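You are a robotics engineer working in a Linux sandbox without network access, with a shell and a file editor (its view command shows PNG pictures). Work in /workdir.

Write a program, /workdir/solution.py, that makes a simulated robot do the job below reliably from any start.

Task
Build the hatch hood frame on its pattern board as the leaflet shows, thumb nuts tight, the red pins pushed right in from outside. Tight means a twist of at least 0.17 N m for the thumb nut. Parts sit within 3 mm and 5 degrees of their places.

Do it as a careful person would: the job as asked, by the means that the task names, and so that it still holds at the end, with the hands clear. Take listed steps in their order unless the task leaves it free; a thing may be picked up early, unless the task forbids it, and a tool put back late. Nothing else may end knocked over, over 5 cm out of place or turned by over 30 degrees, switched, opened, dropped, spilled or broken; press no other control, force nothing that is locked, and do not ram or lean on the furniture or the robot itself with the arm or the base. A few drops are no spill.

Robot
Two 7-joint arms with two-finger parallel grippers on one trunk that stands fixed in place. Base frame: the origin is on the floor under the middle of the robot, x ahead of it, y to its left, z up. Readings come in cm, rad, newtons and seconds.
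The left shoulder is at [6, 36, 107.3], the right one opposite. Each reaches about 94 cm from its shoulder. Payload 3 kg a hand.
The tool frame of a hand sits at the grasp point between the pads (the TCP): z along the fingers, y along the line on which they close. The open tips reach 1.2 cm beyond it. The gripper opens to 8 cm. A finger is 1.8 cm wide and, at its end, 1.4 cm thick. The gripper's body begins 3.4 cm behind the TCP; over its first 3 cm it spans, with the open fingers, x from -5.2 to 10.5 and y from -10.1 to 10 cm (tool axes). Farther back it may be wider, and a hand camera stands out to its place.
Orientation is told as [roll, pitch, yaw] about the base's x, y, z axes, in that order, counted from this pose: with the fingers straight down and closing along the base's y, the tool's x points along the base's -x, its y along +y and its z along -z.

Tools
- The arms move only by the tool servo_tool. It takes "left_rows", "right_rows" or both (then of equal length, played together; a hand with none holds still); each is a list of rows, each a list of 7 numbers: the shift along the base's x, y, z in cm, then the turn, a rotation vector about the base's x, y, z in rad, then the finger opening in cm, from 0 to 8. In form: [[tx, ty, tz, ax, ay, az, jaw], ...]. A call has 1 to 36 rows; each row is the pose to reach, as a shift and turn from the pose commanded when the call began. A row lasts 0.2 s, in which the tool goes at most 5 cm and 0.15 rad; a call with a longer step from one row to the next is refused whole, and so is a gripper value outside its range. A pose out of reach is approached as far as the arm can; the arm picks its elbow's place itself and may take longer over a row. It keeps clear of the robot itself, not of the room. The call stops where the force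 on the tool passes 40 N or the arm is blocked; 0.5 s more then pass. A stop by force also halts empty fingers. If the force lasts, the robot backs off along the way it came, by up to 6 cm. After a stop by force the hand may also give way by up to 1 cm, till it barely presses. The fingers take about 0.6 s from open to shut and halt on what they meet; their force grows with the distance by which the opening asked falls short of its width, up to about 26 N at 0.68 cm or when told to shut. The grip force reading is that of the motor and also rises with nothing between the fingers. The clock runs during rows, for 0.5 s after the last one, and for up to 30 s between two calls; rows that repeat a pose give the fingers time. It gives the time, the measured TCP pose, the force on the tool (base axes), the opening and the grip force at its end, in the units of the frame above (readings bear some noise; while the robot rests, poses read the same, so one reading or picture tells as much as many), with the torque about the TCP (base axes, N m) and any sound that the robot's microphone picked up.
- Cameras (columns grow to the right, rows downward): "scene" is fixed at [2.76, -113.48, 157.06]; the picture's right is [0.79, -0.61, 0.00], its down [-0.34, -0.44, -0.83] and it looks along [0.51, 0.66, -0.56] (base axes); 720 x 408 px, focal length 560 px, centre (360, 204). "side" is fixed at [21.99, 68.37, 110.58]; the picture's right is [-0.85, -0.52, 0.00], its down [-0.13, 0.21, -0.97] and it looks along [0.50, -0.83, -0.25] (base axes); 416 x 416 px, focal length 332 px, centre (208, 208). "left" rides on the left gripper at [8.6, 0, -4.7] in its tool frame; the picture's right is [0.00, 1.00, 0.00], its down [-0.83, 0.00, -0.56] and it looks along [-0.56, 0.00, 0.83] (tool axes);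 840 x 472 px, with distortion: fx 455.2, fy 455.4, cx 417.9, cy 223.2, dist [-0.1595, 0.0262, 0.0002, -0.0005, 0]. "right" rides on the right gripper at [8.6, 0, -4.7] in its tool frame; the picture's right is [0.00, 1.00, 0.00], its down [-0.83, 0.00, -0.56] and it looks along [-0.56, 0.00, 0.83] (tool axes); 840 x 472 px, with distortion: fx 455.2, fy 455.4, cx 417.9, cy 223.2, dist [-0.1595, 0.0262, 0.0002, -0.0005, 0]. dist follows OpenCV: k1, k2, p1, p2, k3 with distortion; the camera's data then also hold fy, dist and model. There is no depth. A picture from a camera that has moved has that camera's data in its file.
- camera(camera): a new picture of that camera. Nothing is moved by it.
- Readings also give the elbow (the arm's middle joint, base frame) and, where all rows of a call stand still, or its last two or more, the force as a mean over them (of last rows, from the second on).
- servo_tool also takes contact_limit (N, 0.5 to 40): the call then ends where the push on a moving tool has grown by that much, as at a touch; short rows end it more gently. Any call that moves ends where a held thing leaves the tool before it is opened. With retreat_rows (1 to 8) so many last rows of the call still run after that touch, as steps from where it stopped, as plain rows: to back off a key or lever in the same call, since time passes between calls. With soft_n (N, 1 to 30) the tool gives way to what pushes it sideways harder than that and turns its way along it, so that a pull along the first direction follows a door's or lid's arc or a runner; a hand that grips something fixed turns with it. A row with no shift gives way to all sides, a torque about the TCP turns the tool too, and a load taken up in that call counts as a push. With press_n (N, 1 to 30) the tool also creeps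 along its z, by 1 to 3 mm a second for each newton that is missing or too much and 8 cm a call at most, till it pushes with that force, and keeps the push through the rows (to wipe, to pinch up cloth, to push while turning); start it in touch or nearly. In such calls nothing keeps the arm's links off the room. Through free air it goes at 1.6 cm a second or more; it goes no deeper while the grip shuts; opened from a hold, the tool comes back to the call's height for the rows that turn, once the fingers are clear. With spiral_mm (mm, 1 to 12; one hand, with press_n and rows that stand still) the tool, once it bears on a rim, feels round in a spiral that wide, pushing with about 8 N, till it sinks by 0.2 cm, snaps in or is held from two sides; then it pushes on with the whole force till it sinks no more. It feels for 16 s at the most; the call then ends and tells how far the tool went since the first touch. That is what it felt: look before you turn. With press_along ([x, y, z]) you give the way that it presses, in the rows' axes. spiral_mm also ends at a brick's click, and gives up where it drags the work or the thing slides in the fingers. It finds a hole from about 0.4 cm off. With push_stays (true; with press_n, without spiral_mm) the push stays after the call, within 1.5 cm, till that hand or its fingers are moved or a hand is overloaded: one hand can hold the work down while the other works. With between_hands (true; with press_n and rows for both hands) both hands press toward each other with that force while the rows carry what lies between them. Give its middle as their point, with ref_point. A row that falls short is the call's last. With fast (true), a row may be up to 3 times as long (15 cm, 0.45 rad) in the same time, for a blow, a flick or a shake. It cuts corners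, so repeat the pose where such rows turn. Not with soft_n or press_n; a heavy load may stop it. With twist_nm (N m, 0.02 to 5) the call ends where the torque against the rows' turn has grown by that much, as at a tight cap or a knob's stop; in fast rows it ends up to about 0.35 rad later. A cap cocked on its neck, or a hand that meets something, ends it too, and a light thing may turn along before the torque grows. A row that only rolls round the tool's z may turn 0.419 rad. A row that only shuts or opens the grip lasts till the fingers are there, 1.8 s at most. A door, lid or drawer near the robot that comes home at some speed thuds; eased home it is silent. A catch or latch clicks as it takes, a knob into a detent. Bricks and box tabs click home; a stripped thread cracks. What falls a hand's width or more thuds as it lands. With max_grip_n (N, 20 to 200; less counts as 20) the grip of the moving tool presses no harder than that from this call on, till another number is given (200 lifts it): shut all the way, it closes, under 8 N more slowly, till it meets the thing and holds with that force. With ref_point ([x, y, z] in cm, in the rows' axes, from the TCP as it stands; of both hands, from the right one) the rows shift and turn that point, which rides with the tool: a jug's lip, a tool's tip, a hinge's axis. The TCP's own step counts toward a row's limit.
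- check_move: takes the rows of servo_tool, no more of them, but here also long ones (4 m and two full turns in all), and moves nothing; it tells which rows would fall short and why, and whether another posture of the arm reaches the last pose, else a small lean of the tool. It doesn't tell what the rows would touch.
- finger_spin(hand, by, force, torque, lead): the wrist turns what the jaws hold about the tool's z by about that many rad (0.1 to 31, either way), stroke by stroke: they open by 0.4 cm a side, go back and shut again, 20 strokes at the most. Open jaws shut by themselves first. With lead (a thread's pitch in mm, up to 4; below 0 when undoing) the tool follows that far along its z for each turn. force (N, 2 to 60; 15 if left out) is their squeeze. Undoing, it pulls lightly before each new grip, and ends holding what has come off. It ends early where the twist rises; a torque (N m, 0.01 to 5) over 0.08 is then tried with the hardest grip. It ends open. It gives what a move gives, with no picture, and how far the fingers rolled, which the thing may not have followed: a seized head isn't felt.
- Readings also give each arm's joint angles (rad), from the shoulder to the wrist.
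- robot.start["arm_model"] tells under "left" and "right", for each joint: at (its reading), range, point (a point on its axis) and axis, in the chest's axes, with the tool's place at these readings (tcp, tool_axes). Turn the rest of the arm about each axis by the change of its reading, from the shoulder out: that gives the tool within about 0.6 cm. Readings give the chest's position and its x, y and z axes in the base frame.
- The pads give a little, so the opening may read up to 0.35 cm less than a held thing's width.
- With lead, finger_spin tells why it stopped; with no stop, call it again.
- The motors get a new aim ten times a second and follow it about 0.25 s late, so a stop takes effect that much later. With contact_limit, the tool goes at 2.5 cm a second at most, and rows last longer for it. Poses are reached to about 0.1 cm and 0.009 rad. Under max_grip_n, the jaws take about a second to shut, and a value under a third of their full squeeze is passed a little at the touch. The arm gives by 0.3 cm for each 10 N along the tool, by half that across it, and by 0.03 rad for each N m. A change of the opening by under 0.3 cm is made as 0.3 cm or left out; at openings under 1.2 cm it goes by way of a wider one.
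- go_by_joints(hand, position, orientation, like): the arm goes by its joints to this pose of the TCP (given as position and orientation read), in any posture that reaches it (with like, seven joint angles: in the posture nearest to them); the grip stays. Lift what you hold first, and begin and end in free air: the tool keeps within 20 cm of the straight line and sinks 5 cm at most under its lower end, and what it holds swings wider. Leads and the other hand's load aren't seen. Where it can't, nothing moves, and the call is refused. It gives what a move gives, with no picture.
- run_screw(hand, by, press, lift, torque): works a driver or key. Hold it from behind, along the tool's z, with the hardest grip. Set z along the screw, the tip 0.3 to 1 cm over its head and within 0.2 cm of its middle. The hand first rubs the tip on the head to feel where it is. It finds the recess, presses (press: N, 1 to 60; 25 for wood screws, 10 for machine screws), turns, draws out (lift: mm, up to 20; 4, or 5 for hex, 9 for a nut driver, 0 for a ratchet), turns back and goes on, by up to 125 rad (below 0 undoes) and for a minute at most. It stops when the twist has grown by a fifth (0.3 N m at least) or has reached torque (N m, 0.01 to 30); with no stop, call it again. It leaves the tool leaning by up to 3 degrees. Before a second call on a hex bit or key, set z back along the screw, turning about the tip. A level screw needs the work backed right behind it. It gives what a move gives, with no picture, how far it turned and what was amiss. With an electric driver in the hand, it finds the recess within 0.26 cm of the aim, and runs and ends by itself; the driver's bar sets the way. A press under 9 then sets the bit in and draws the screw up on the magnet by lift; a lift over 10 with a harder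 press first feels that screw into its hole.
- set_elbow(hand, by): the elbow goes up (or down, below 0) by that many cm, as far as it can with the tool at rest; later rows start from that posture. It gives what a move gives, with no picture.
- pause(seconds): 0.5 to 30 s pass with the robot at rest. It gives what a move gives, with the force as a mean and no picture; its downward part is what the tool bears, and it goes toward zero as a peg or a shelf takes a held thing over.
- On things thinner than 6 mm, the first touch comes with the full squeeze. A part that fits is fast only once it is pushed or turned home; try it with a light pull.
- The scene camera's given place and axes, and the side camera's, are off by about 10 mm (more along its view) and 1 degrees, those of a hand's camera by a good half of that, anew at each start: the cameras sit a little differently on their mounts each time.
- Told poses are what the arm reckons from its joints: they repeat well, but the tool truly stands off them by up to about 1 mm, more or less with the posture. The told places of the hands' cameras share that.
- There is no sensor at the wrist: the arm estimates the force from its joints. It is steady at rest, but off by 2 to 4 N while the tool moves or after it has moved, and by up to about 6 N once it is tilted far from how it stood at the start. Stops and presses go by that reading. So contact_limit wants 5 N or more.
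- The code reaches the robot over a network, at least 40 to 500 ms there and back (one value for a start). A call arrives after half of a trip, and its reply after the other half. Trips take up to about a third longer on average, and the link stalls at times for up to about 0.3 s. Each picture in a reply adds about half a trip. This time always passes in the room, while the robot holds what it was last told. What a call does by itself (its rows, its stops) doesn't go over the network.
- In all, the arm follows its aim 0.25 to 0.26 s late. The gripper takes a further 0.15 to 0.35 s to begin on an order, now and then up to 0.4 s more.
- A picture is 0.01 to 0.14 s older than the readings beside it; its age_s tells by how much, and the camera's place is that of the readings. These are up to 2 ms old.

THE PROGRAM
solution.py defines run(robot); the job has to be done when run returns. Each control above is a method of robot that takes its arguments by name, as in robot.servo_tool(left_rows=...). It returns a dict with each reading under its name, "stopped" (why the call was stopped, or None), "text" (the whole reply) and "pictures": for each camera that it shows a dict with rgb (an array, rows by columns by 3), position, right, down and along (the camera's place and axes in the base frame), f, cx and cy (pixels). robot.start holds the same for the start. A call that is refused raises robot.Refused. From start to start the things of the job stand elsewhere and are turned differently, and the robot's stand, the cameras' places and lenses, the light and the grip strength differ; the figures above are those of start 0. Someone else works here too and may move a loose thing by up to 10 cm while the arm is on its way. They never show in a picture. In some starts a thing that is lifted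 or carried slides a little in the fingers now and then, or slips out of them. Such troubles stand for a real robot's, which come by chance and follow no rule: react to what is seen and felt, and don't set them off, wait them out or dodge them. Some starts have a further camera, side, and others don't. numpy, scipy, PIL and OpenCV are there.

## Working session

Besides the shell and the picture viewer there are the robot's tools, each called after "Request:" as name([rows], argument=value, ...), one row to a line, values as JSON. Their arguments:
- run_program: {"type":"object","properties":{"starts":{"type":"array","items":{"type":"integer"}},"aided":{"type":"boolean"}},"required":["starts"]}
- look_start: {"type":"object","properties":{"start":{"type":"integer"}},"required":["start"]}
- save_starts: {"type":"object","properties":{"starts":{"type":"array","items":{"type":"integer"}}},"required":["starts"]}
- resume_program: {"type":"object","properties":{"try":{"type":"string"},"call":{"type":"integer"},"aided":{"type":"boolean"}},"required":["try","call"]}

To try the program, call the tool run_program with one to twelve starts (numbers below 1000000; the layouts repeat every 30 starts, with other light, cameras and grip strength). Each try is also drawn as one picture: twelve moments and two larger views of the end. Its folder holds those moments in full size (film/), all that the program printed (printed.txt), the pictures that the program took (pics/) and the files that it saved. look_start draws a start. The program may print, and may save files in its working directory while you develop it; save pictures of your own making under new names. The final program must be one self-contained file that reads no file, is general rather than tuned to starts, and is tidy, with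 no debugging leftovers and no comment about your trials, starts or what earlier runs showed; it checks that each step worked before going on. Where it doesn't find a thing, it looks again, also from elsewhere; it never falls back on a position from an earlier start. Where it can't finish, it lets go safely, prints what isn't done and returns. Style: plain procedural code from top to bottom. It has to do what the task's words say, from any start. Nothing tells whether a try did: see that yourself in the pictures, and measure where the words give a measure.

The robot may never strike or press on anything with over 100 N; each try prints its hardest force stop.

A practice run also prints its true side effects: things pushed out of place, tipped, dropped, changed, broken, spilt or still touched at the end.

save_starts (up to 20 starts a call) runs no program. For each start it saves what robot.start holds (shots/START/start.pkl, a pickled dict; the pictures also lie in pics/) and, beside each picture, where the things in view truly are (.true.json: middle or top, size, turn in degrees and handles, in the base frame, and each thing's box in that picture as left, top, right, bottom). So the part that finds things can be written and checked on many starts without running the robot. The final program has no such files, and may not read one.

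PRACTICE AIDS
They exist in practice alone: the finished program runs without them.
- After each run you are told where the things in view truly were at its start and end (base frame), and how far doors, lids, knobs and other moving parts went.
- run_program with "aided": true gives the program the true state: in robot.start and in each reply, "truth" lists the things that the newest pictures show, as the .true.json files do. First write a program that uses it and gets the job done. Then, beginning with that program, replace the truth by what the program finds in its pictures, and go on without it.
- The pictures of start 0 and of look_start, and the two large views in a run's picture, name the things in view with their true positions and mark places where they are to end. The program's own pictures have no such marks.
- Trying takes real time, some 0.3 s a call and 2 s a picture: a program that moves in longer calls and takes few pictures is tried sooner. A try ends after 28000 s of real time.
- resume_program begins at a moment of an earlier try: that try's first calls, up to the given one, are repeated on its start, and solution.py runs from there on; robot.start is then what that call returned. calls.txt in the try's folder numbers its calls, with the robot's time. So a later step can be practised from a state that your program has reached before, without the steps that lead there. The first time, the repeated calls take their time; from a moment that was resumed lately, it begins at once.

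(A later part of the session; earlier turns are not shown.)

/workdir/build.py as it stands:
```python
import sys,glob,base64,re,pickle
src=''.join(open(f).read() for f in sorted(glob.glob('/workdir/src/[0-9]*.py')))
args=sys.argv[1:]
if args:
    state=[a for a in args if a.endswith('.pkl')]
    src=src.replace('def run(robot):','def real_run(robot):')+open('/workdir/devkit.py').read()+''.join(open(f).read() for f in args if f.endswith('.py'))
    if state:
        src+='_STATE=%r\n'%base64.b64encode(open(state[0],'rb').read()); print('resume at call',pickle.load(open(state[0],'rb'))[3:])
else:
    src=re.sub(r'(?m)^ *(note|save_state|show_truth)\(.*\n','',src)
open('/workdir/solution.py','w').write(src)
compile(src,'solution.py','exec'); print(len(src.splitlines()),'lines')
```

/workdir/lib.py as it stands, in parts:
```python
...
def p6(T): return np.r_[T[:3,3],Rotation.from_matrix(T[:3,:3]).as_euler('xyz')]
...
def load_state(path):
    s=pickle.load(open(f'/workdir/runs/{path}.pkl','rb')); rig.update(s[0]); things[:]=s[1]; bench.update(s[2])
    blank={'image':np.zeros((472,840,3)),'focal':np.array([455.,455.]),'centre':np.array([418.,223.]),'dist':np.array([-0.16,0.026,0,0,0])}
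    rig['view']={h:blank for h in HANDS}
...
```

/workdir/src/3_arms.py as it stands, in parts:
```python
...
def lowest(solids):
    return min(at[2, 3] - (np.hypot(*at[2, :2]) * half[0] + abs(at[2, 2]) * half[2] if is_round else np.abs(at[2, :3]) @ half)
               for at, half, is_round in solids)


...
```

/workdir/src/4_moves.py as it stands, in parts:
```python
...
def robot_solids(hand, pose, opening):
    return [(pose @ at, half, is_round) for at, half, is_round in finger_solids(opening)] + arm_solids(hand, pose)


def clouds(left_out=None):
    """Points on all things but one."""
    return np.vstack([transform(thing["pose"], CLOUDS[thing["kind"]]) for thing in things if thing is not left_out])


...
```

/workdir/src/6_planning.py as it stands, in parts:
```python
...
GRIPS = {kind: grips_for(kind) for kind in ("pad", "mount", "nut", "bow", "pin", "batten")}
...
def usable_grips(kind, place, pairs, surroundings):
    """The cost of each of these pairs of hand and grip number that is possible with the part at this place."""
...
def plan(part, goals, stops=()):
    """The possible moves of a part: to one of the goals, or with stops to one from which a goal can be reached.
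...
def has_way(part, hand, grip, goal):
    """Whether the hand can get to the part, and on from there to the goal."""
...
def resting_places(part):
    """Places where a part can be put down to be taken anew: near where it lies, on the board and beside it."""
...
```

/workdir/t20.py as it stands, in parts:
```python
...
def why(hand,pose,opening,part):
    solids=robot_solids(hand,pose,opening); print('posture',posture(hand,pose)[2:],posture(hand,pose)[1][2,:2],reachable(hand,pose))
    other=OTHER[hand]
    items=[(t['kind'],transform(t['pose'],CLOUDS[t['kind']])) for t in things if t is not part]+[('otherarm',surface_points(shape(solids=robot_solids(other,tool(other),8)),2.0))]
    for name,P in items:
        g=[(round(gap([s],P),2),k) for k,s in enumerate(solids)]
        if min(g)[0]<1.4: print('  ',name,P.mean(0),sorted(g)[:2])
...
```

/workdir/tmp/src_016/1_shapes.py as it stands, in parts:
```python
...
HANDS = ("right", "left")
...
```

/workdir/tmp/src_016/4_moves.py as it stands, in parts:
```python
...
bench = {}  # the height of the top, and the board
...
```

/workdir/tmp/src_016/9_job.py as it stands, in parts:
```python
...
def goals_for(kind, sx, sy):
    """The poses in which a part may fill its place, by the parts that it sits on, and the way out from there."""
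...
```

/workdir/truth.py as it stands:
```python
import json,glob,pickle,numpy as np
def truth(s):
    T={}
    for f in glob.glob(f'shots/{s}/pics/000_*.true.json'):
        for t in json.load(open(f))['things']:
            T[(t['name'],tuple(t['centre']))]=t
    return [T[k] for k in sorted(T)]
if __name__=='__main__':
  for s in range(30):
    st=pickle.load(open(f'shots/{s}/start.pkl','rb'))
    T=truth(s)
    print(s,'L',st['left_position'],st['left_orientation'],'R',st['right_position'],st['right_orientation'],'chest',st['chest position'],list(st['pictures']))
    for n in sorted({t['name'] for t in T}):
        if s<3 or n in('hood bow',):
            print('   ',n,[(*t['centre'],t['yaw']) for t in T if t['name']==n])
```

```bash
cd /workdir && cat src/9_job.py devkit.py exp/full.py exp/go.py; cat lib.py t24.py t8.py t20.py; nproc; free -g
```

```text
# ---------------------------------------------------------------- the job

PLACES = [(1, 1), (1, -1), (-1, 1), (-1, -1)]
STEPS = ([("pad", 0, -1), ("pad", 0, 1)] + [(kind, *place) for kind in ("mount", "nut") for place in PLACES]
         + [("bow", 1, 0), ("bow", -1, 0)] + [("pin", *place) for place in PLACES] + [("batten", 0, sy) for sy in (1, 0, -1)])


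def built(kind, near):
    """The built part of this kind that is nearest to a place on the board."""
    return min((thing for thing in things if thing["kind"] == kind and thing["built"]),
               key=lambda thing: norm(thing["pose"][:3, 3] - transform(bench["board"], near)))


def goals_for(kind, sx, sy):
    """The poses in which a part may fill its place, by the parts that it sits on, and the way out from there."""
    board, stud = bench["board"], (sx * STUD_X, sy * STUD_Y, PAD_THICKNESS)
    if kind == "pad":
        return [{"pose": board @ flat(0, sy * STUD_Y, 0, yaw), "way": 3.5 * Z, "aside": (0, -4.5 * sy, 1.5)} for yaw in (0, pi)]
    if kind == "mount":
        pose, pad = board @ flat(*stud, (sx < 0) * pi), built("pad", stud)["pose"]
        misses = transform(pad, [(s * 8.3, 0, PAD_THICKNESS) for s in SIGNS]) - transform(pose, 2.5 * X)
        return [{"pose": shifted(pose, min(misses, key=norm) / 2), "way": 2.3 * Z}]
    if kind == "nut":
        return [{"pose": board @ rigid(stud) @ rigid(1.3 * Z), "way": 1.0 * Z}]
    if kind == "bow":
        left, right = (transform(built("mount", (sx * STUD_X, s * STUD_Y, 0))["pose"], (FORK_OFFSET, 0, PLATE_THICKNESS)) for s in SIGNS)
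        return [{"pose": frame((left + right) / 2, Z, s * (left - right)), "way": 3.3 * Z} for s in SIGNS]
    if kind == "pin":
        side = sx * sy
        pose = built("mount", stud)["pose"] @ flat(FORK_OFFSET, side * FORK_HALF_WIDTH, PIN_HEIGHT, -side * pi / 2)
        return [{"pose": pose @ rigid(turn=roll * X), "way": -2.9 * pose[:3, 0]} for roll in np.arange(-7, 8) / 10]
    pegs = []
    for s in SIGNS:
        bow = built("bow", (s * 11, 0, 0))["pose"]
        pegs.append(transform(bow, (0, sy * PEG_SPACING * np.sign(bow[:3, 1] @ board[:3, 1]), BOW_HEIGHT + 1.09)))
    return [{"pose": frame(np.mean(pegs, 0), Z, s * cross(Z, pegs[0] - pegs[1])), "way": 2 * Z} for s in SIGNS]


def choose(kind, goals):
    """The best next move of a loose part: straight to a goal if there is one, else to a resting place."""
    parts = [thing for thing in things if thing["kind"] == kind and not thing["built"]]
    for relay in (False, True):
        moves = [option for part in parts for option in plan(part, goals, resting_places(part) if relay else ())]
        for _, *choice in sorted(moves, key=lambda option: option[0])[:25]:
            if has_way(*choice):
                return (*choice, relay)
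    raise Trouble(f"no {kind} can be brought to its place")


def check_built(part, hand, pose):
    """Measures a part that has been let go, and counts it as built if it sits at the pose."""
    kind, about = part["kind"], pose[:3, 3]
    views = [look(hand)]
    if kind == "bow":
        views = [look(OTHER[hand])]
        park(hand)
        views += filter(None, [observe(OTHER[hand], transform(pose, [(0, s * 9, z) for s in SIGNS for z in (3, 16)]), (25, 31, 37), views, 0.3, part)])
    if kind in ("nut", "pin"):
        part["pose"] = shifted(part["pose"], about - part["pose"][:3, 3])
    spread = np.array([0.1, 0.1, 0.05, 0.005, 0.005, 0.02])
    seen = measure(part, [anchor(view, about) for view in views], np.eye(4), spread, spread * (4, 4, 10, 6, 6, 3))
    shift, turn = misfit(part, pose)
    note("built", kind, seen, shift, turn)
    show_truth(kind)
    if not seen or np.abs(shift).max() > 0.25 or norm(turn) > 0.07:
        raise Trouble(f"the {kind} does not sit right")
    if kind in ("pad", "mount"):
        offset = inv(pose) @ part["pose"]
        part["pose"] = pose @ flat(*offset[:2, 3], 0, yaw_of(offset))
    elif kind != "bow":
        part["pose"] = pose
    part["built"] = True


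def release(hand, grip):
    """Puts back what a hand still holds after a mishap."""
    part = rig["held"][hand]
    if part and grip["use"] != "drag" and float(reading(hand, "finger_gap")) > 0.3:
        put_down(part, hand, grip, part["taken_from"])
    elif part:
        let_go(hand, grip)


def build(kind, sx, sy):
    """Fills one place of the frame."""
    for _ in range(9):
        goals = goals_for(kind, sx, sy)
        part, hand, grip, goal, relay = choose(kind, goals)
        note("=====plan", kind, sx, sy, hand, grip["use"], p6(grip["pose"]), "from", p6(part["pose"])[[0, 1, 2, 5]], "to", p6(goal["pose"]), relay)
        try:
            park(OTHER[hand])
            take(part, hand, grip)
            if relay:
                put_down(part, hand, grip, goal["pose"])
                measure_resting(part, hand, grip)
                part["pose"] = rested(kind, part["pose"])
                continue
            fit_in(part, hand, grip, goal)
            pose = goal["pose"]
            if kind == "nut":
                pose = part["pose"] = shifted(pose, -0.8 * Z)
                hand = tighten(part)
            check_built(part, hand, pose)
            return
        except Trouble as trouble:
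            print(f"{trouble}: trying again")
            note("TROUBLE", trouble)
            show_truth(kind)
            save_state("t%d" % rig["readings"]["time_s"])
            grip["cost"] += 0.5
            release(hand, grip)
            find_again(part)
    raise Trouble(f"the {kind} could not be fitted")


def run(robot):
    rig.update(robot=robot, readings=dict(robot.start), view={}, opening=dict.fromkeys(HANDS, 8.0), held=dict.fromkeys(HANDS),
               camera_error=dict.fromkeys(HANDS, np.eye(4)), drift=dict.fromkeys(HANDS, np.zeros(3)), camera_offsets={hand: [] for hand in HANDS})
    rig["pose"] = {hand: read_pose(hand) for hand in HANDS}
    for hand in HANDS:
        look(hand)
    survey()
    save_state("s0")
    for k, step in enumerate(STEPS):
        build(*step)
        save_state("s%d" % (k + 1))
    for hand in HANDS:
        park(hand)

# ======== development harness ========
import pickle as _pickle, time as _time, base64 as _b64, copy as _copy
np.set_printoptions(suppress=True,linewidth=200,precision=3)
def p6(T): return np.r_[T[:3,3],Rotation.from_matrix(T[:3,:3]).as_euler('xyz')]
_DEV={'pics':0,'fits':[],'base':0}
class Recorder:
    def __init__(s,robot): s._r=robot; s.start=robot.start; s.Refused=robot.Refused; s.log=[('start',{},s._slim(robot.start))]
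    def _slim(s,r):
        r=dict(r); r['pictures']={k:{**v,'rgb':None} for k,v in r.get('pictures',{}).items()}; return r
    def __getattr__(s,name):
        f=getattr(s._r,name)
        def g(**kw):
            try: r=f(**kw)
            except s.Refused as e:
                s.log.append((name,kw,str(e))); raise
            if name=='camera': _DEV['pics']+=1
            s.log.append((name,kw,s._slim(r)))
            if r.get('stopped') or 'sound' in r.get('text','').lower() or 'hear' in r.get('text','').lower(): note('!!',name,(r.get('stopped') or '')[:110],[l[:120] for l in r.get('text','').split('\n') if 'sound' in l.lower() or 'hear' in l.lower()])
            return r
        return g
    def save(s):
        _pickle.dump(s.log,open('log.pkl','wb'))
def note(*a):
    with open('notes.txt','a') as f:
        print('%4d %6.0f p%d'%(_DEV['base']+len(rig['robot'].log)-1,rig['readings']['time_s'],_DEV['pics']),*[round(x,3) if isinstance(x,float) else x for x in a],file=f)
def save_state(name):
    keep={k:v for k,v in rig.items() if k not in('robot','view')}
    keep['readings']={k:v for k,v in keep['readings'].items() if k not in('pictures','truth','text')}
    rig['robot'].save(); _pickle.dump((keep,things,bench,_DEV['base']+len(rig['robot'].log)-1),open(name+'.pkl','wb')); note('STATE',name)
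def load_state(robot):
    keep,th,be,n=_pickle.loads(_b64.b64decode(_STATE)); rig.update(keep,robot=robot,view={}); things[:]=th; bench.update(be); _DEV['base']=n
    if 'covered' not in bench:
        P=np.vstack([transform(t['pose'],CLOUDS[t['kind']]) for t in things])[:,:2]; bench['covered']=(P.min(0),P.max(0))
    for h in HANDS: look(h)
def show_truth(kind):
    note('truth',*['%s/%s'%(t['centre'],t.get('yaw')) for t in rig['readings'].get('truth') or [] if t['name'].endswith(kind)])
_make_view=make_view
def make_view(p):
    v=_make_view(p); v['pic']=_DEV['pics']; return v
_fit_pose=fit_pose
def _keep(x):
    with open('fits.pkl','ab') as f: _pickle.dump(x,f)
def fit_pose(body,views,guess,spread,blockers=(),pivot=np.eye(4)):
    r=_fit_pose(body,views,guess,spread,blockers,pivot)
    if len(views)<=3:
        kind=[k for k in SHAPES if SHAPES[k] is body]
        _keep(dict(kind=kind[0] if kind else 'assembly',body=None if kind else {'edges':body['edges'].astype(np.float32),'solids':body['solids']},views=[{**v,'image':None} for v in views],guess=guess,spread=spread,blockers=list(blockers),pivot=pivot,result=r,call=_DEV['base']+len(rig['robot'].log)-1))
    return r
def dev_begin(robot):
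    rig.update(robot=robot,readings=dict(robot.start),opening={h:8.0 for h in HANDS},held={h:None for h in HANDS},
               camera_error={h:np.eye(4) for h in HANDS},camera_offsets={h:[] for h in HANDS},view={},drift={h:np.zeros(3) for h in HANDS})
    rig['pose']={h:read_pose(h) for h in HANDS}
    for h in HANDS:
        if h in robot.start.get('pictures',{}): view_from(h,robot.start['pictures'][h])
def run(robot):
    rec=Recorder(robot)
    try: dev_run(rec)
    except Exception as e:
        import traceback; note('CRASH',traceback.format_exc()); print('CRASH',repr(e)[:150]); save_state('crash')
    finally:
        import resource; rec.save(); note('cpu',{k:v for k,v in __import__('os').environ.items() if 'THREADS' in k},cv2.getNumThreads(),_time.process_time(),'MB',resource.getrusage(resource.RUSAGE_SELF).ru_maxrss//1024)
def dev_run(robot):
    real_run(robot)
def dev_run(robot):
    load_state(robot)
    n=sum(t['built'] for t in things)-1
    for k in range(n,len(STEPS)):
        build(*STEPS[k]); save_state('s%d'%(k+1))
    for hand in HANDS: park(hand)
import glob,pickle
for f in sorted(glob.glob('/workdir/src/[0-9]*.py')):
    exec(compile(open(f).read(),f,'exec'))
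np.set_printoptions(suppress=True,linewidth=200,precision=3)
from mont import mont
def overlay(view,body,pose,zoom=2,pad=15,blockers=(),crop=True,col=(0,255,0),im=None):
    P,_=visible_edges(view,body,pose,blockers); uv=project(view,transform(inv(view['eye'])@pose,P))
    img=np.clip(view['image'],0,255).astype(np.uint8)[...,::-1]
    lo,hi=np.array([0,0]),np.array(img.shape[1::-1])
    if crop and len(uv): lo=np.maximum(uv.min(0)-pad,0).astype(int); hi=np.minimum(uv.max(0)+pad,hi).astype(int)
    if im is None: im=cv2.resize(img[lo[1]:hi[1],lo[0]:hi[0]],None,fx=zoom,fy=zoom,interpolation=cv2.INTER_CUBIC)
    for u in (uv-lo+.5)*zoom-.5: cv2.circle(im,(int(u[0]*16),int(u[1]*16)),14,col,-1,cv2.LINE_AA,4)
    return im
def p6(T): return np.r_[T[:3,3],Rotation.from_matrix(T[:3,:3]).as_euler('xyz')]
def load_views(run):
    from PIL import Image
    V=pickle.load(open(f'/workdir/runs/{run}/views.pkl','rb'))
    files=[f for f in sorted(glob.glob(f'/workdir/runs/{run}/pics/*.png')) if not f.split('/')[-1].startswith('000_')]
    for v,f in zip(V,files):
        v['image']=cv2.GaussianBlur(np.array(Image.open(f).convert('RGB')).astype(np.float32),(0,0),0.7)
        v['gradients']=[cv2.Scharr(v['image'],-1,dx,1-dx,scale=1/32) for dx in (1,0)]
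    return V
def note(*a): print(*[round(x,3) if isinstance(x,float) else x for x in a])
def save_state(*a): pass
def show_truth(*a): pass
def load_state(path):
    s=pickle.load(open(f'/workdir/runs/{path}.pkl','rb')); rig.update(s[0]); things[:]=s[1]; bench.update(s[2])
    blank={'image':np.zeros((472,840,3)),'focal':np.array([455.,455.]),'centre':np.array([418.,223.]),'dist':np.array([-0.16,0.026,0,0,0])}
    rig['view']={h:blank for h in HANDS}
def pic_files(run):
    n=sum(c[0]=='camera' for c in pickle.load(open(f'/workdir/runs/{run}/log.pkl','rb')))
    return all_pics(run)[-n:]
def all_pics(run): return [f for f in sorted(glob.glob(f'/workdir/runs/{run}/pics/*.png'),key=lambda f:int(f.split('/')[-1].split('_')[0])) if not f.split('/')[-1].startswith('000_')]
def fill(run,v):
    from PIL import Image
    v['image']=np.array(Image.open(pic_files(run)[v['pic']-1]).convert('RGB'))
    return v
def load_fits(run):
    F=[]
    with open(f'/workdir/runs/{run}/fits.pkl','rb') as f:
        while True:
            try: x=pickle.load(f)
            except EOFError: return F
            F+=x if isinstance(x,list) else [x]
from t12 import *
import time,sys
def views_range(run,pics):
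    L=pickle.load(open(f'runs/{run}/log.pkl','rb')); V=[]; files=pic_files(run); R=dict(L[0][2]); k=0
    for name,kw,r in L:
        if isinstance(r,dict): R.update(r)
        if name=='camera':
            k+=1
            if k in pics:
                h=kw['camera']; p=dict(r['pictures'][h]); p['rgb']=np.array(Image.open(files[k-1]).convert('RGB'))
                rig['readings']=R; rig['pose']={x:read_pose(x) for x in HANDS}; v=view_from(h,p); v['tool']=tool(h); V.append(v)
    return V
def test(run,state,kind,pics,size=14):
    load_state(f'{run}/{state}')
    held=[p for p in rig['held'].values() if p]
    part=held[0] if held else min((t for t in things if t['kind']==kind and not t['built']),key=lambda t:-t['pose'][2,3])
    if held: part['pose']=tool([h for h in HANDS if rig['held'][h]][0])@part['in_hand']
    V=views_range(run,pics); t=time.time(); print(run,kind,'last',p6(part['pose']))
    F=tumbled_candidates(part,V,bench_area(middle_of(kind,part['pose']),size+norm(CLOUDS[kind],axis=1).max()/2)); print('best',F[0][0],p6(F[0][1]),'%.1fs'%(time.time()-t))
    return [overlay(v,SHAPES[kind],F[0][1],1 if kind in('bow','pad','batten') else 3,30) for v in V[:2]]
if __name__=='__main__':
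    ims=[]
    ims+=test('015_start5',sorted(glob.glob('runs/015_start5/t*.pkl'))[-1].split('/')[-1][:-4],'nut',[68,69,70,71])
    ims+=test('016_start1','t529','mount',[79,80,81,82])
    ims+=test('016_start12','t1247','bow',[85,86])
    mont(ims,'tmp/m.png',4)
from simworld import *
import simworld
exec(open('src/9_job.py').read())
for s in map(int,sys.argv[2:]):
    np.random.seed(s); world(s); things[0]['built']=True; o=''; t=time.time(); last=None
    for kind,sx,sy in STEPS:
        goals=goals_for(kind,sx,sy)
        if kind!=last and (sys.argv[1]=='all' or kind in sys.argv[1]): o+=' | '+kind
        last=kind
        parts=[p for p in things if p['kind']==kind and not p['built']]; part=parts[0]; goal=goals[len(goals)//2]
        if sys.argv[1]=='all' or kind in sys.argv[1]:
            for it in range(4):
                try: part,h,g,goal,relay=choose(kind,goals)
                except Trouble: o+=' FAIL%s'%p6(parts[0]['pose'])[[0,1,5]]; goal=goals[0]; break
                o+=' %s%s'%(h[0] if relay else h[0].upper(),{'fit':'','watched':'w','shift':'s','drag':'d'}[g['use']])
                if not relay: break
                part['pose']=goal['pose']@flat(*np.random.normal(size=2)*0.12,0,np.random.normal()*0.03)
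        part.update(pose=shifted(goal['pose'],-0.8*Z*(kind=='nut')),built=True)
    print(s,o,'%.0fs'%(time.time()-t),flush=True)
from lib import *
import sys
def why(hand,pose,opening,part):
    solids=robot_solids(hand,pose,opening); print('posture',posture(hand,pose)[2:],posture(hand,pose)[1][2,:2],reachable(hand,pose))
    other=OTHER[hand]
    items=[(t['kind'],transform(t['pose'],CLOUDS[t['kind']])) for t in things if t is not part]+[('otherarm',surface_points(shape(solids=robot_solids(other,tool(other),8)),2.0))]
    for name,P in items:
        g=[(round(gap([s],P),2),k) for k,s in enumerate(solids)]
        if min(g)[0]<1.4: print('  ',name,P.mean(0),sorted(g)[:2])
if __name__=='__main__':
  for st in sys.argv[1:]:
    load_state(st)
    for h in HANDS:
        if rig['held'][h]: print(st,h,p6(tool(h)),'other',p6(tool(OTHER[h]))); why(h,shifted(tool(h),-3.8*Z),2,rig['held'][h])
2
               total        used        free      shared  buff/cache   available
Mem:               3           0           3           0           0           3
Swap:              0           0           0
```

View /workdir/start0/pics/000_scene.png

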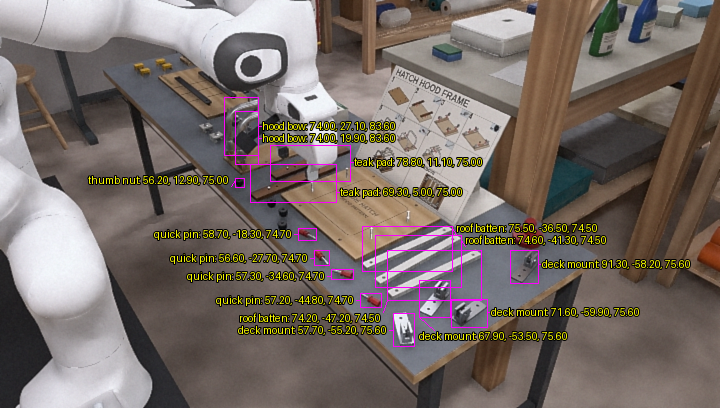

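```bash
cd /workdir && for r in runs/01[2-6]*; do echo "$r $(ls $r | grep -E '^s[0-9]+.pkl' | sed 's/s//;s/.pkl//' | sort -n | tail -1) $(ls $r | grep -E '^t[0-9]+.pkl' | tr '\n' ' ')"; done; cat simworld.py; cat t12.py | head -30
```

```text
runs/012_start0  
runs/013_start0 4 
runs/014_start0 6 
runs/015_start0 0 t263.pkl t423.pkl 
runs/015_start1  
runs/015_start2 2 t298.pkl 
runs/015_start4 14 t1871.pkl t188.pkl 
runs/015_start5 7 t777.pkl 
runs/015_start6 13 t1465.pkl t1479.pkl t1493.pkl t1508.pkl t1522.pkl t1537.pkl t1551.pkl t1566.pkl t1579.pkl t877.pkl 
runs/016_start1 5 t291.pkl t529.pkl 
runs/016_start10 7 t409.pkl t942.pkl 
runs/016_start11 7 t1040.pkl 
runs/016_start12 11 t1247.pkl t1365.pkl t144.pkl 
runs/016_start13 9 
runs/016_start14 6 t301.pkl 
runs/016_start15 2 t287.pkl 
runs/016_start16 6 t375.pkl t760.pkl 
runs/016_start3 7 
runs/016_start7 12 t217.pkl t445.pkl t500.pkl t554.pkl t609.pkl t667.pkl t724.pkl t766.pkl 
runs/016_start8 10 t1193.pkl 
runs/016_start9 7 t1179.pkl t1326.pkl t1496.pkl t1660.pkl t983.pkl 
from lib import *
from truth import truth
import time,sys
def world(s):
    T=truth(s); yb=-16 if s in(0,3,8) else -11
    things.clear(); bench.update(top=74.0,board=flat(76,yb,75.2))
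    def add(k,P): things.append({'kind':k,'pose':P,'built':False})
    add('board',bench['board']); add('rack',flat(74,yb+39.5,74)); add('leaflet',flat(90.2,yb,74.3))
    for t in T:
        c=t['centre']; a=np.radians(t['yaw'])+pi/2
        if t['name']=='teak pad': add('pad',flat(c[0],c[1],74,a))
        if t['name']=='roof batten': add('batten',flat(c[0],c[1],74,a))
        if t['name']=='deck mount': add('mount',flat(c[0],c[1],74,a)@rigid(-2.7*X))
        if t['name']=='quick pin': add('pin',flat(c[0],c[1],74.74,a+pi*np.random.randint(2)))
        if t['name']=='thumb nut': add('nut',flat(c[0],c[1],74))
    for y in (35.9,43.1): add('bow',flat(74,yb+y,74.8,pi/2))
    for p in [(58.5,9),(58.4,14.6),(55.5,4)]: add('nut',flat(p[0],yb+p[1],74))
    P=np.vstack([transform(t['pose'],CLOUDS[t['kind']]) for t in things])[:,:2]; bench['covered']=(P.min(0)-0.01,P.max(0))
    return yb
def goals_for(kind):
    B=bench['board']
    if kind=='pad': return [[{'pose':B@flat(0,sy*13,0,a),'way':3.5*Z} for a in (0,pi)] for sy in SIGNS]
    if kind=='mount': return [[{'pose':B@flat(sx*5.8,sy*13,1.2,0 if sx>0 else pi),'way':2.3*Z}] for sx,sy in CORNERS]
    if kind=='nut': return [[{'pose':B@flat(sx*5.8,sy*13,1.7,0),'way':1.8*Z}] for sx,sy in CORNERS]
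    if kind=='bow': return [[{'pose':B@flat(sx*11,0,1.7,a),'way':3.3*Z,'seat':1} for a in (0,pi)] for sx in SIGNS]
    if kind=='pin': return [[{'pose':B@flat(sx*11,sy*13.94,3.4,-sy*pi/2)@rigid(turn=r*X),'way':2.9*sy*Y} for r in np.arange(-0.7,0.71,0.1)] for sx,sy in CORNERS]
    if kind=='batten': return [[{'pose':B@flat(0,k*5.5,1.7+16.09,a),'way':2*Z} for a in (0,pi)] for k in (1,0,-1)]
from lib import *
from PIL import Image
import json
def views_of(run):
    L=pickle.load(open(f'runs/{run}/log.pkl','rb')); V=[]; files=pic_files(run); R=dict(L[0][2]); k=0
    for name,kw,r in L:
        if isinstance(r,dict): R.update(r)
        if name=='camera':
            h=kw['camera']; p=dict(r['pictures'][h]); p['rgb']=np.array(Image.open(files[k]).convert('RGB')); k+=1
            rig['readings']=R; rig['pose']={x:read_pose(x) for x in HANDS}; v=view_from(h,p); v['tool']=tool(h); V.append(v)
    return V
if __name__=='__main__':
    load_state('010_start0/s3'); B=bench['board']
    nut=rig['held']['right']
    for t in things:
        if t['built'] and t['kind'] in('pad','mount'):
            l=inv(B)@t['pose']; t['pose']=B@flat(l[0,3],l[1,3],{'pad':0,'mount':1.2}[t['kind']],yaw_of(l))
    V=views_of('011_start0'); ims=[]
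    for v,z in zip(V[2:],(2.75,2.2,2.1,1.9,1.7,1.7)):
        nut['pose']=B@flat(-5.8,-13,z)
        anchor(v,nut['pose'][:3,3])
        P,q,n=fit_pose(SHAPES['nut'],[v],nut['pose'],[.001,.001,.2,0,0,0]); print(p6(inv(B)@P),q,n)
        P,q,n=fit_pose(SHAPES['nut'],[v],P,[.1,.1,.1,0,0,0]); print('   free',p6(inv(B)@P),q,n)
        v['image']=255*(np.clip(v['image'],0,255)/255)**0.5
        ims.append(overlay(v,SHAPES['nut'],P,3))
    mont(ims,'tmp/m.png',3)
```

View /workdir/tmp/m.png

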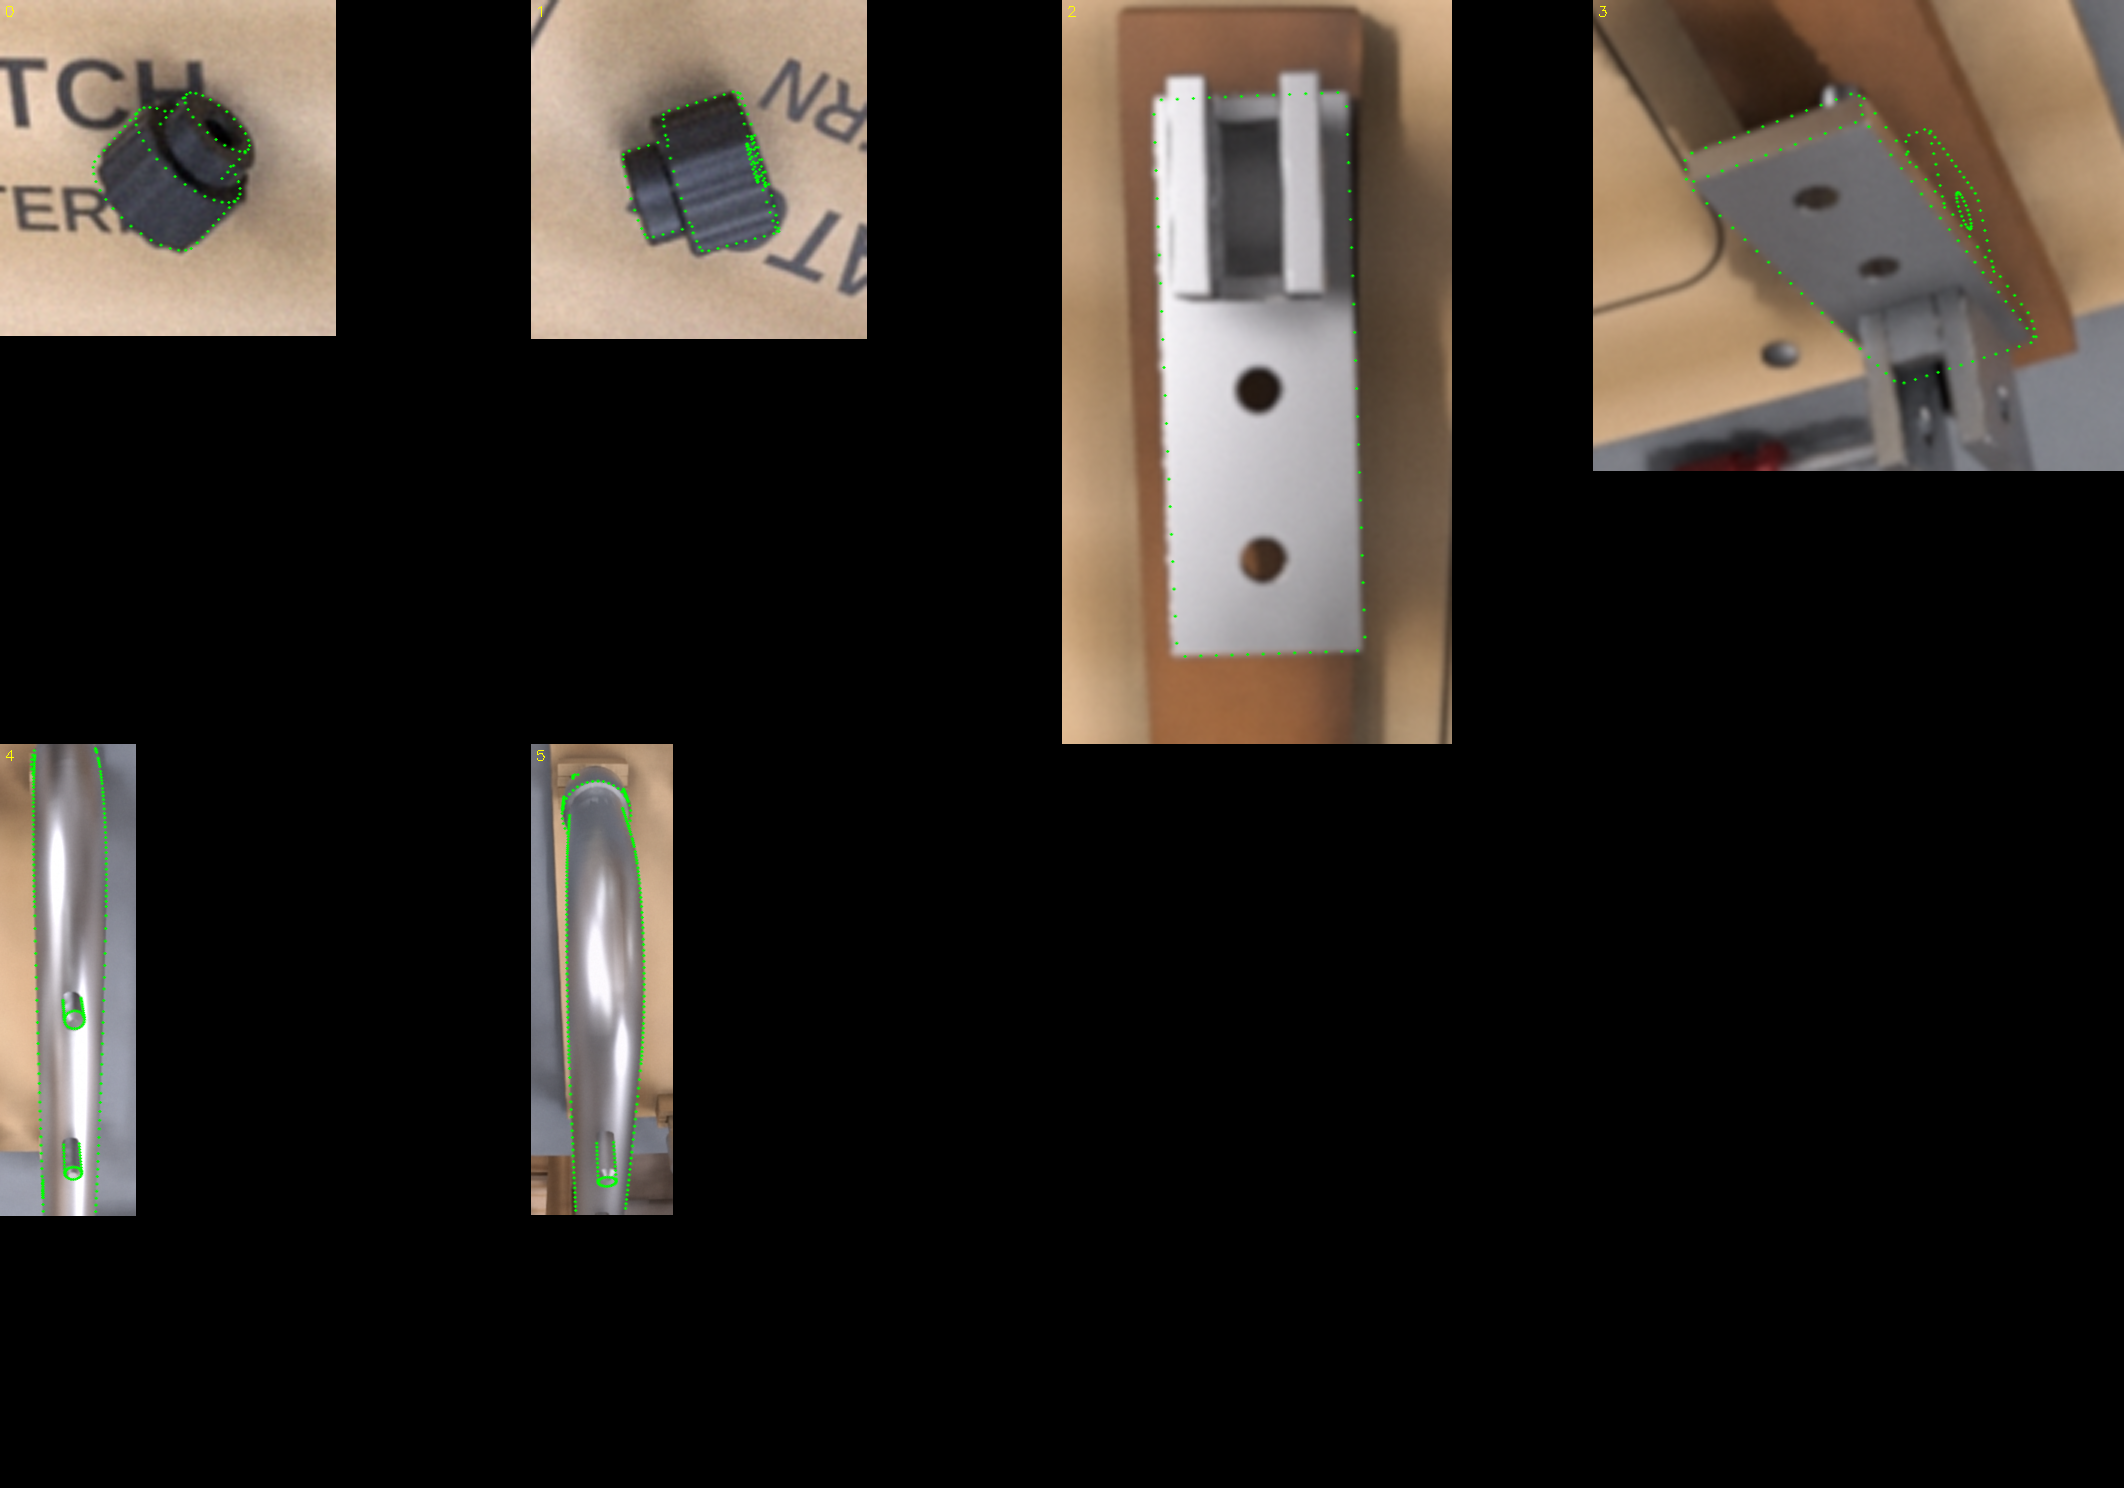

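```bash
cd /workdir && python build.py exp/go.py runs/015_start4/s14.pkl; tail -20 runs/015_start4/notes.txt | cut -c1-220
```

```text
resume at call (857,)
1766 lines
 840   1931 p144 measure pin 0.62 181 [ 0.08  -0.145  0.     0.     0.    -0.015] near 0.62 far 0.62 colour 1.00
 842   1935 p144 feel False [0. 0. 0.] [-0.7 -0.2  0. ]
 843   1937 p144 shut 1.39 37.6 [-0.3 -0.1 -0.4]
 848   1958 p145 anchor right 0.475 445 [0.157 0.072 0.094] [ 0.005 -0.     0.001]
 848   1958 p145 measure pin 0.532 140 [-0.12   0.156  0.001  0.002  0.003  0.   ] near 0.53 far 0.53 colour 1.00
 848   1958 p145 align [ 0.146  0.118 -1.44 ] [ 0.002 -0.     0.001]
 850   1960 p146 anchor right 0.501 415 [0.168 0.097 0.102] [ 0.005 -0.     0.001]
 850   1960 p146 measure pin 0.513 129 [ 0.015 -0.005 -0.025  0.002 -0.003 -0.007] near 0.51 far 0.51 colour 1.00
 850   1960 p146 align [-0.014 -0.015  0.021] [-0.005  0.     0.005]
 851   1964 p146 feel False [0. 0. 0.] [-0.7 -5.   1. ]
 852   1966 p146 feel False [ 0.044 -0.881 -0.017] [ -2.3 -11.8   0.4]
 854   1967 p147 anchor right 0.41 606 [0.178 0.082 0.047] [ 0.001 -0.     0.001]
 854   1967 p147 measure pin 0.299 39 [ 0.024 -0.016 -0.007 -0.001  0.007 -0.006] near 0.30 far 0.31 colour 0.00
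 854   1967 p147 seated [-0.095  0.065  0.052] [ 0.007 -0.     0.019]
 857   1971 p148 anchor right 0.51 700 [0.131 0.085 0.052] [0.002 0.003 0.003]
 857   1971 p148 measure pin 0.395 92 [ 0.021 -0.044 -0.022 -0.    -0.    -0.005] near 0.39 far 0.43 colour 1.00
 857   1971 p148 built pin True [-0.05  -0.019  0.004] [ 0.004 -0.     0.023]
 857   1971 p148 truth [86.7, 3.0, 78.5]/176.0 [86.9, -25.0, 78.5]/-172.0 [57.2, -28.8, 74.7]/45.0 [57.4, -6.8, 74.7]/89.0
 857   1971 p148 STATE s14
 857   1971 p148 STATE crash
```

Request:
resume_program(try="015_start4", call=857, aided=true)

```text
start 4: the program ran to its end; ended at 1973 s after 2 calls; force stops 0; side effects: none; picture: runs/017_start4/film.png
truly, at the start (base frame, cm): teak pad middle [72.7, 10.6, 75.0], turned -83.0 degrees; teak pad middle [74.0, 18.0, 75.0], turned -90.0 degrees; deck mount middle [62.7, -49.3, 75.6], turned -82.0 degrees; quick pin middle [56.9, -15.4, 74.7], turned 168.0 degrees; deck mount middle [66.4, -55.8, 75.6], turned -112.0 degrees; quick pin middle [58.4, -22.5, 74.7], turned -174.0 degrees; deck mount middle [73.4, -49.1, 75.6], turned -78.0 degrees; quick pin middle [59.9, -31.9, 74.7], turned -174.0 degrees; deck mount middle [90.3, -50.0, 75.6], turned 128.0 degrees; quick pin middle [55.6, -42.1, 74.7], turned 173.0 degrees; hood bow middle [74.0, 32.1, 83.6], turned 0.0 degrees; hood bow middle [74.0, 24.9, 83.6], turned 0.0 degrees; roof batten middle [75.3, -32.4, 74.5], turned -84.0 degrees; roof batten middle [72.9, -38.5, 74.5], turned -87.0 degrees; roof batten middle [75.4, -43.6, 74.5], turned -91.0 degrees; thumb nut middle [55.3, 7.6, 75.0], turned 99.0 degrees
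truly, at the end (base frame, cm): teak pad middle [75.8, -24.0, 76.2], turned -90.0 degrees; teak pad middle [75.8, 2.0, 76.2], turned -90.0 degrees; deck mount middle [84.2, 2.0, 78.0], turned -90.0 degrees; quick pin middle [86.7, 3.0, 78.5], turned 176.0 degrees; deck mount middle [67.3, 2.0, 78.0], turned 90.0 degrees; quick pin middle [86.9, -25.0, 78.5], turned -172.0 degrees; deck mount middle [84.4, -23.9, 78.0], turned -90.0 degrees; quick pin middle [57.2, -28.8, 74.7], turned 45.0 degrees; deck mount middle [67.3, -23.9, 78.0], turned 89.0 degrees; quick pin middle [57.4, -6.8, 74.7], turned 89.0 degrees; hood bow middle [86.8, -11.0, 85.7], turned -90.0 degrees; hood bow middle [64.8, -10.9, 85.7], turned -90.0 degrees; roof batten middle [75.3, -32.4, 74.5], turned -84.0 degrees; roof batten middle [72.9, -38.5, 74.5], turned -87.0 degrees; roof batten middle [75.4, -43.6, 74.5], turned -91.0 degrees; thumb nut middle [70.0, 2.0, 77.9], turned 62.0 degrees
CRASH Trouble('no pin can be brought to its place')
```

```bash
cd /workdir && cat runs/017_start4/notes.txt | cut -c1-200; cat > t25.py <<'E'
from t20 import *
load_state('015_start4/s14')
for t in things: print(t['kind'],t['built'],p6(t['pose']))
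goals=goals_for('pin',-1,1)
part=[t for t in things if t['kind']=='pin' and not t['built']][0]
pts=clouds(part); G=GRIPS['pin']
pairs=[(h,k) for h in HANDS for k in range(len(G)) if G[k]['use']=='fit']
for g in goals: print(p6(g['pose']),{(h[0],k):round(c,2) for (h,k),c in usable_grips('pin',g,pairs,pts).items()})
for part in [t for t in things if t['kind']=='pin' and not t['built']]:
    m=plan(part,goals); print(len(m)); m=plan(part,goals,resting_places(part)); print(len(m))
    for c,*ch in sorted(m,key=lambda o:o[0])[:5]: print(c,ch[1],has_way(*ch))
E
export OMP_NUM_THREADS=1 OPENBLAS_NUM_THREADS=1; python t25.py
```

```text
 859   1971 p2 CRASH Traceback (most recent call last):
  File "solution.py", line 1755, in run
    try: dev_run(rec)
         ~~~~~~~^^^^^
  File "solution.py", line 1764, in dev_run
    build(*STEPS[k]); save_state('s%d'%(k+1))
    ~~~~~^^^^^^^^^^^
  File "solution.py", line 1657, in build
    part, hand, grip, goal, relay = choose(kind, goals)
                                    ~~~~~~^^^^^^^^^^^^^
  File "solution.py", line 1616, in choose
    raise Trouble(f"no {kind} can be brought to its place")
<run_path>.Trouble: no pin can be brought to its place

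 859   1971 p2 STATE crash
 859   1971 p2 cpu {'OPENBLAS_NUM_THREADS': '1', 'OMP_NUM_THREADS': '1'} 2 2.121 MB 93
board True [ 75.804 -11.005  75.194   0.      0.     -0.008]
leaflet False [ 90.004 -11.122  74.294   0.      0.     -0.008]
rack False [73.979 28.487 74.106  0.     0.    -0.01 ]
bow True [ 86.807 -11.093  76.945   0.003  -0.004  -0.005]
bow True [ 64.772 -10.839  76.992   0.003   0.004  -0.008]
weight False [101.171 -46.148  74.01    0.      0.     -0.   ]
pad True [ 75.645 -24.025  75.194   0.      0.     -0.009]
pad True [75.896  1.995 75.194  0.     0.    -0.015]
batten False [ 75.286 -32.425  74.13    0.      0.      0.093]
batten False [ 72.791 -38.563  74.172   0.      0.      0.05 ]
batten False [ 75.337 -43.655  74.068   0.      0.     -0.017]
mount True [81.65   1.911 76.394  0.     0.    -0.011]
mount True [70.164  2.035 76.394  0.     0.     3.13 ]
mount True [ 69.963 -23.919  76.394   0.      0.      3.128]
mount True [ 81.508 -24.011  76.394   0.      0.     -0.01 ]
pin True [86.86   2.792 78.594  0.5    0.    -1.582]
pin True [ 86.699 -25.001  78.594  -0.4     0.      1.561]
pin False [57.555 -6.844 74.584  0.     0.    -0.037]
pin False [ 57.263 -28.647  74.591   0.      0.     -0.797]
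nut True [ 81.497 -24.053  76.894   0.      0.     -0.008]
nut True [81.712  1.947 76.894  0.     0.    -0.008]
nut True [70.112  2.042 76.894  0.     0.    -0.008]
nut True [ 69.897 -23.957  76.894   0.      0.     -0.008]
[64.975  3.033 78.594 -0.7    0.    -1.582] {}
[64.975  3.033 78.594 -0.6    0.    -1.582] {}
[64.975  3.033 78.594 -0.5    0.    -1.582] {}
[64.975  3.033 78.594 -0.4    0.    -1.582] {}
[64.975  3.033 78.594 -0.3    0.    -1.582] {('l', 26): np.float64(1.92), ('l', 27): np.float64(1.97)}
[64.975  3.033 78.594 -0.2    0.    -1.582] {}
[64.975  3.033 78.594 -0.1    0.    -1.582] {}
[64.975  3.033 78.594  0.     0.    -1.582] {}
[64.975  3.033 78.594  0.1    0.    -1.582] {}
[64.975  3.033 78.594  0.2    0.    -1.582] {}
[64.975  3.033 78.594  0.3    0.    -1.582] {('l', 27): np.float64(2.28)}
[64.975  3.033 78.594  0.4    0.    -1.582] {('r', 23): np.float64(1.58), ('r', 24): np.float64(1.28), ('r', 25): np.float64(1.29), ('r', 26): np.float64(1.44), ('r', 27): np.float64(1.63), ('l', 24): np.float64(1.49), ('l', 25): np.float64(1.52), ('l', 26): np.float64(1.7), ('l', 27): np.float64(1.88)}
[64.975  3.033 78.594  0.5    0.    -1.582] {('r', 23): np.float64(1.51), ('r', 24): np.float64(1.18), ('r', 25): np.float64(1.31), ('r', 26): np.float64(1.47), ('r', 27): np.float64(1.64), ('l', 24): np.float64(1.49), ('l', 25): np.float64(1.65), ('l', 26): np.float64(1.82), ('l', 27): np.float64(2.0)}
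[64.975  3.033 78.594  0.6    0.    -1.582] {('r', 23): np.float64(1.43), ('r', 24): np.float64(1.23), ('r', 25): np.float64(1.34), ('r', 26): np.float64(1.5), ('r', 27): np.float64(1.98)}
[64.975  3.033 78.594  0.7    0.    -1.582] {('r', 23): np.float64(1.45), ('r', 24): np.float64(1.69)}
0
0
0
0
```

```bash
cd /workdir && cat > t25.py <<'E'
from t20 import *
load_state('015_start4/s14')
G=GRIPS['pin']
for part in [t for t in things if t['kind']=='pin' and not t['built']]:
    for h in HANDS:
        pose=part['pose']@G[24]['pose']; print(h,p6(pose),lowest(robot_solids(h,pose,2.7)[:6]),bench['top']); why(h,pose,2.7,part)
E
export OMP_NUM_THREADS=1 OPENBLAS_NUM_THREADS=1; python t25.py
```

```text
right [55.573 -6.772 75.42   3.142 -0.4   -0.037] 73.96432176614576 73.99364381844079
posture (np.float64(45.27309969390225), np.float64(2.37517976922617), np.float64(-0.07609599399975578)) [-0.281 -0.27 ] True
left [55.573 -6.772 75.42   3.142 -0.4   -0.037] 73.96432176614576 73.99364381844079
posture (np.float64(53.15692302051909), np.float64(-2.273472767023379), np.float64(0.13259465622955433)) [-0.252  0.297] True
right [ 55.878 -27.227  75.427   3.142  -0.4    -0.797] 73.9713229236137 73.99364381844079
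posture (np.float64(40.43562501887776), np.float64(1.8917108221832786), np.float64(0.0038179082631286387)) [-0.123 -0.37 ] True
left [ 55.878 -27.227  75.427   3.142  -0.4    -0.797] 73.9713229236137 73.99364381844079
posture (np.float64(66.41348272400882), np.float64(-3.00421391808538), np.float64(0.3575706657916967)) [-0.386  0.053] True
```

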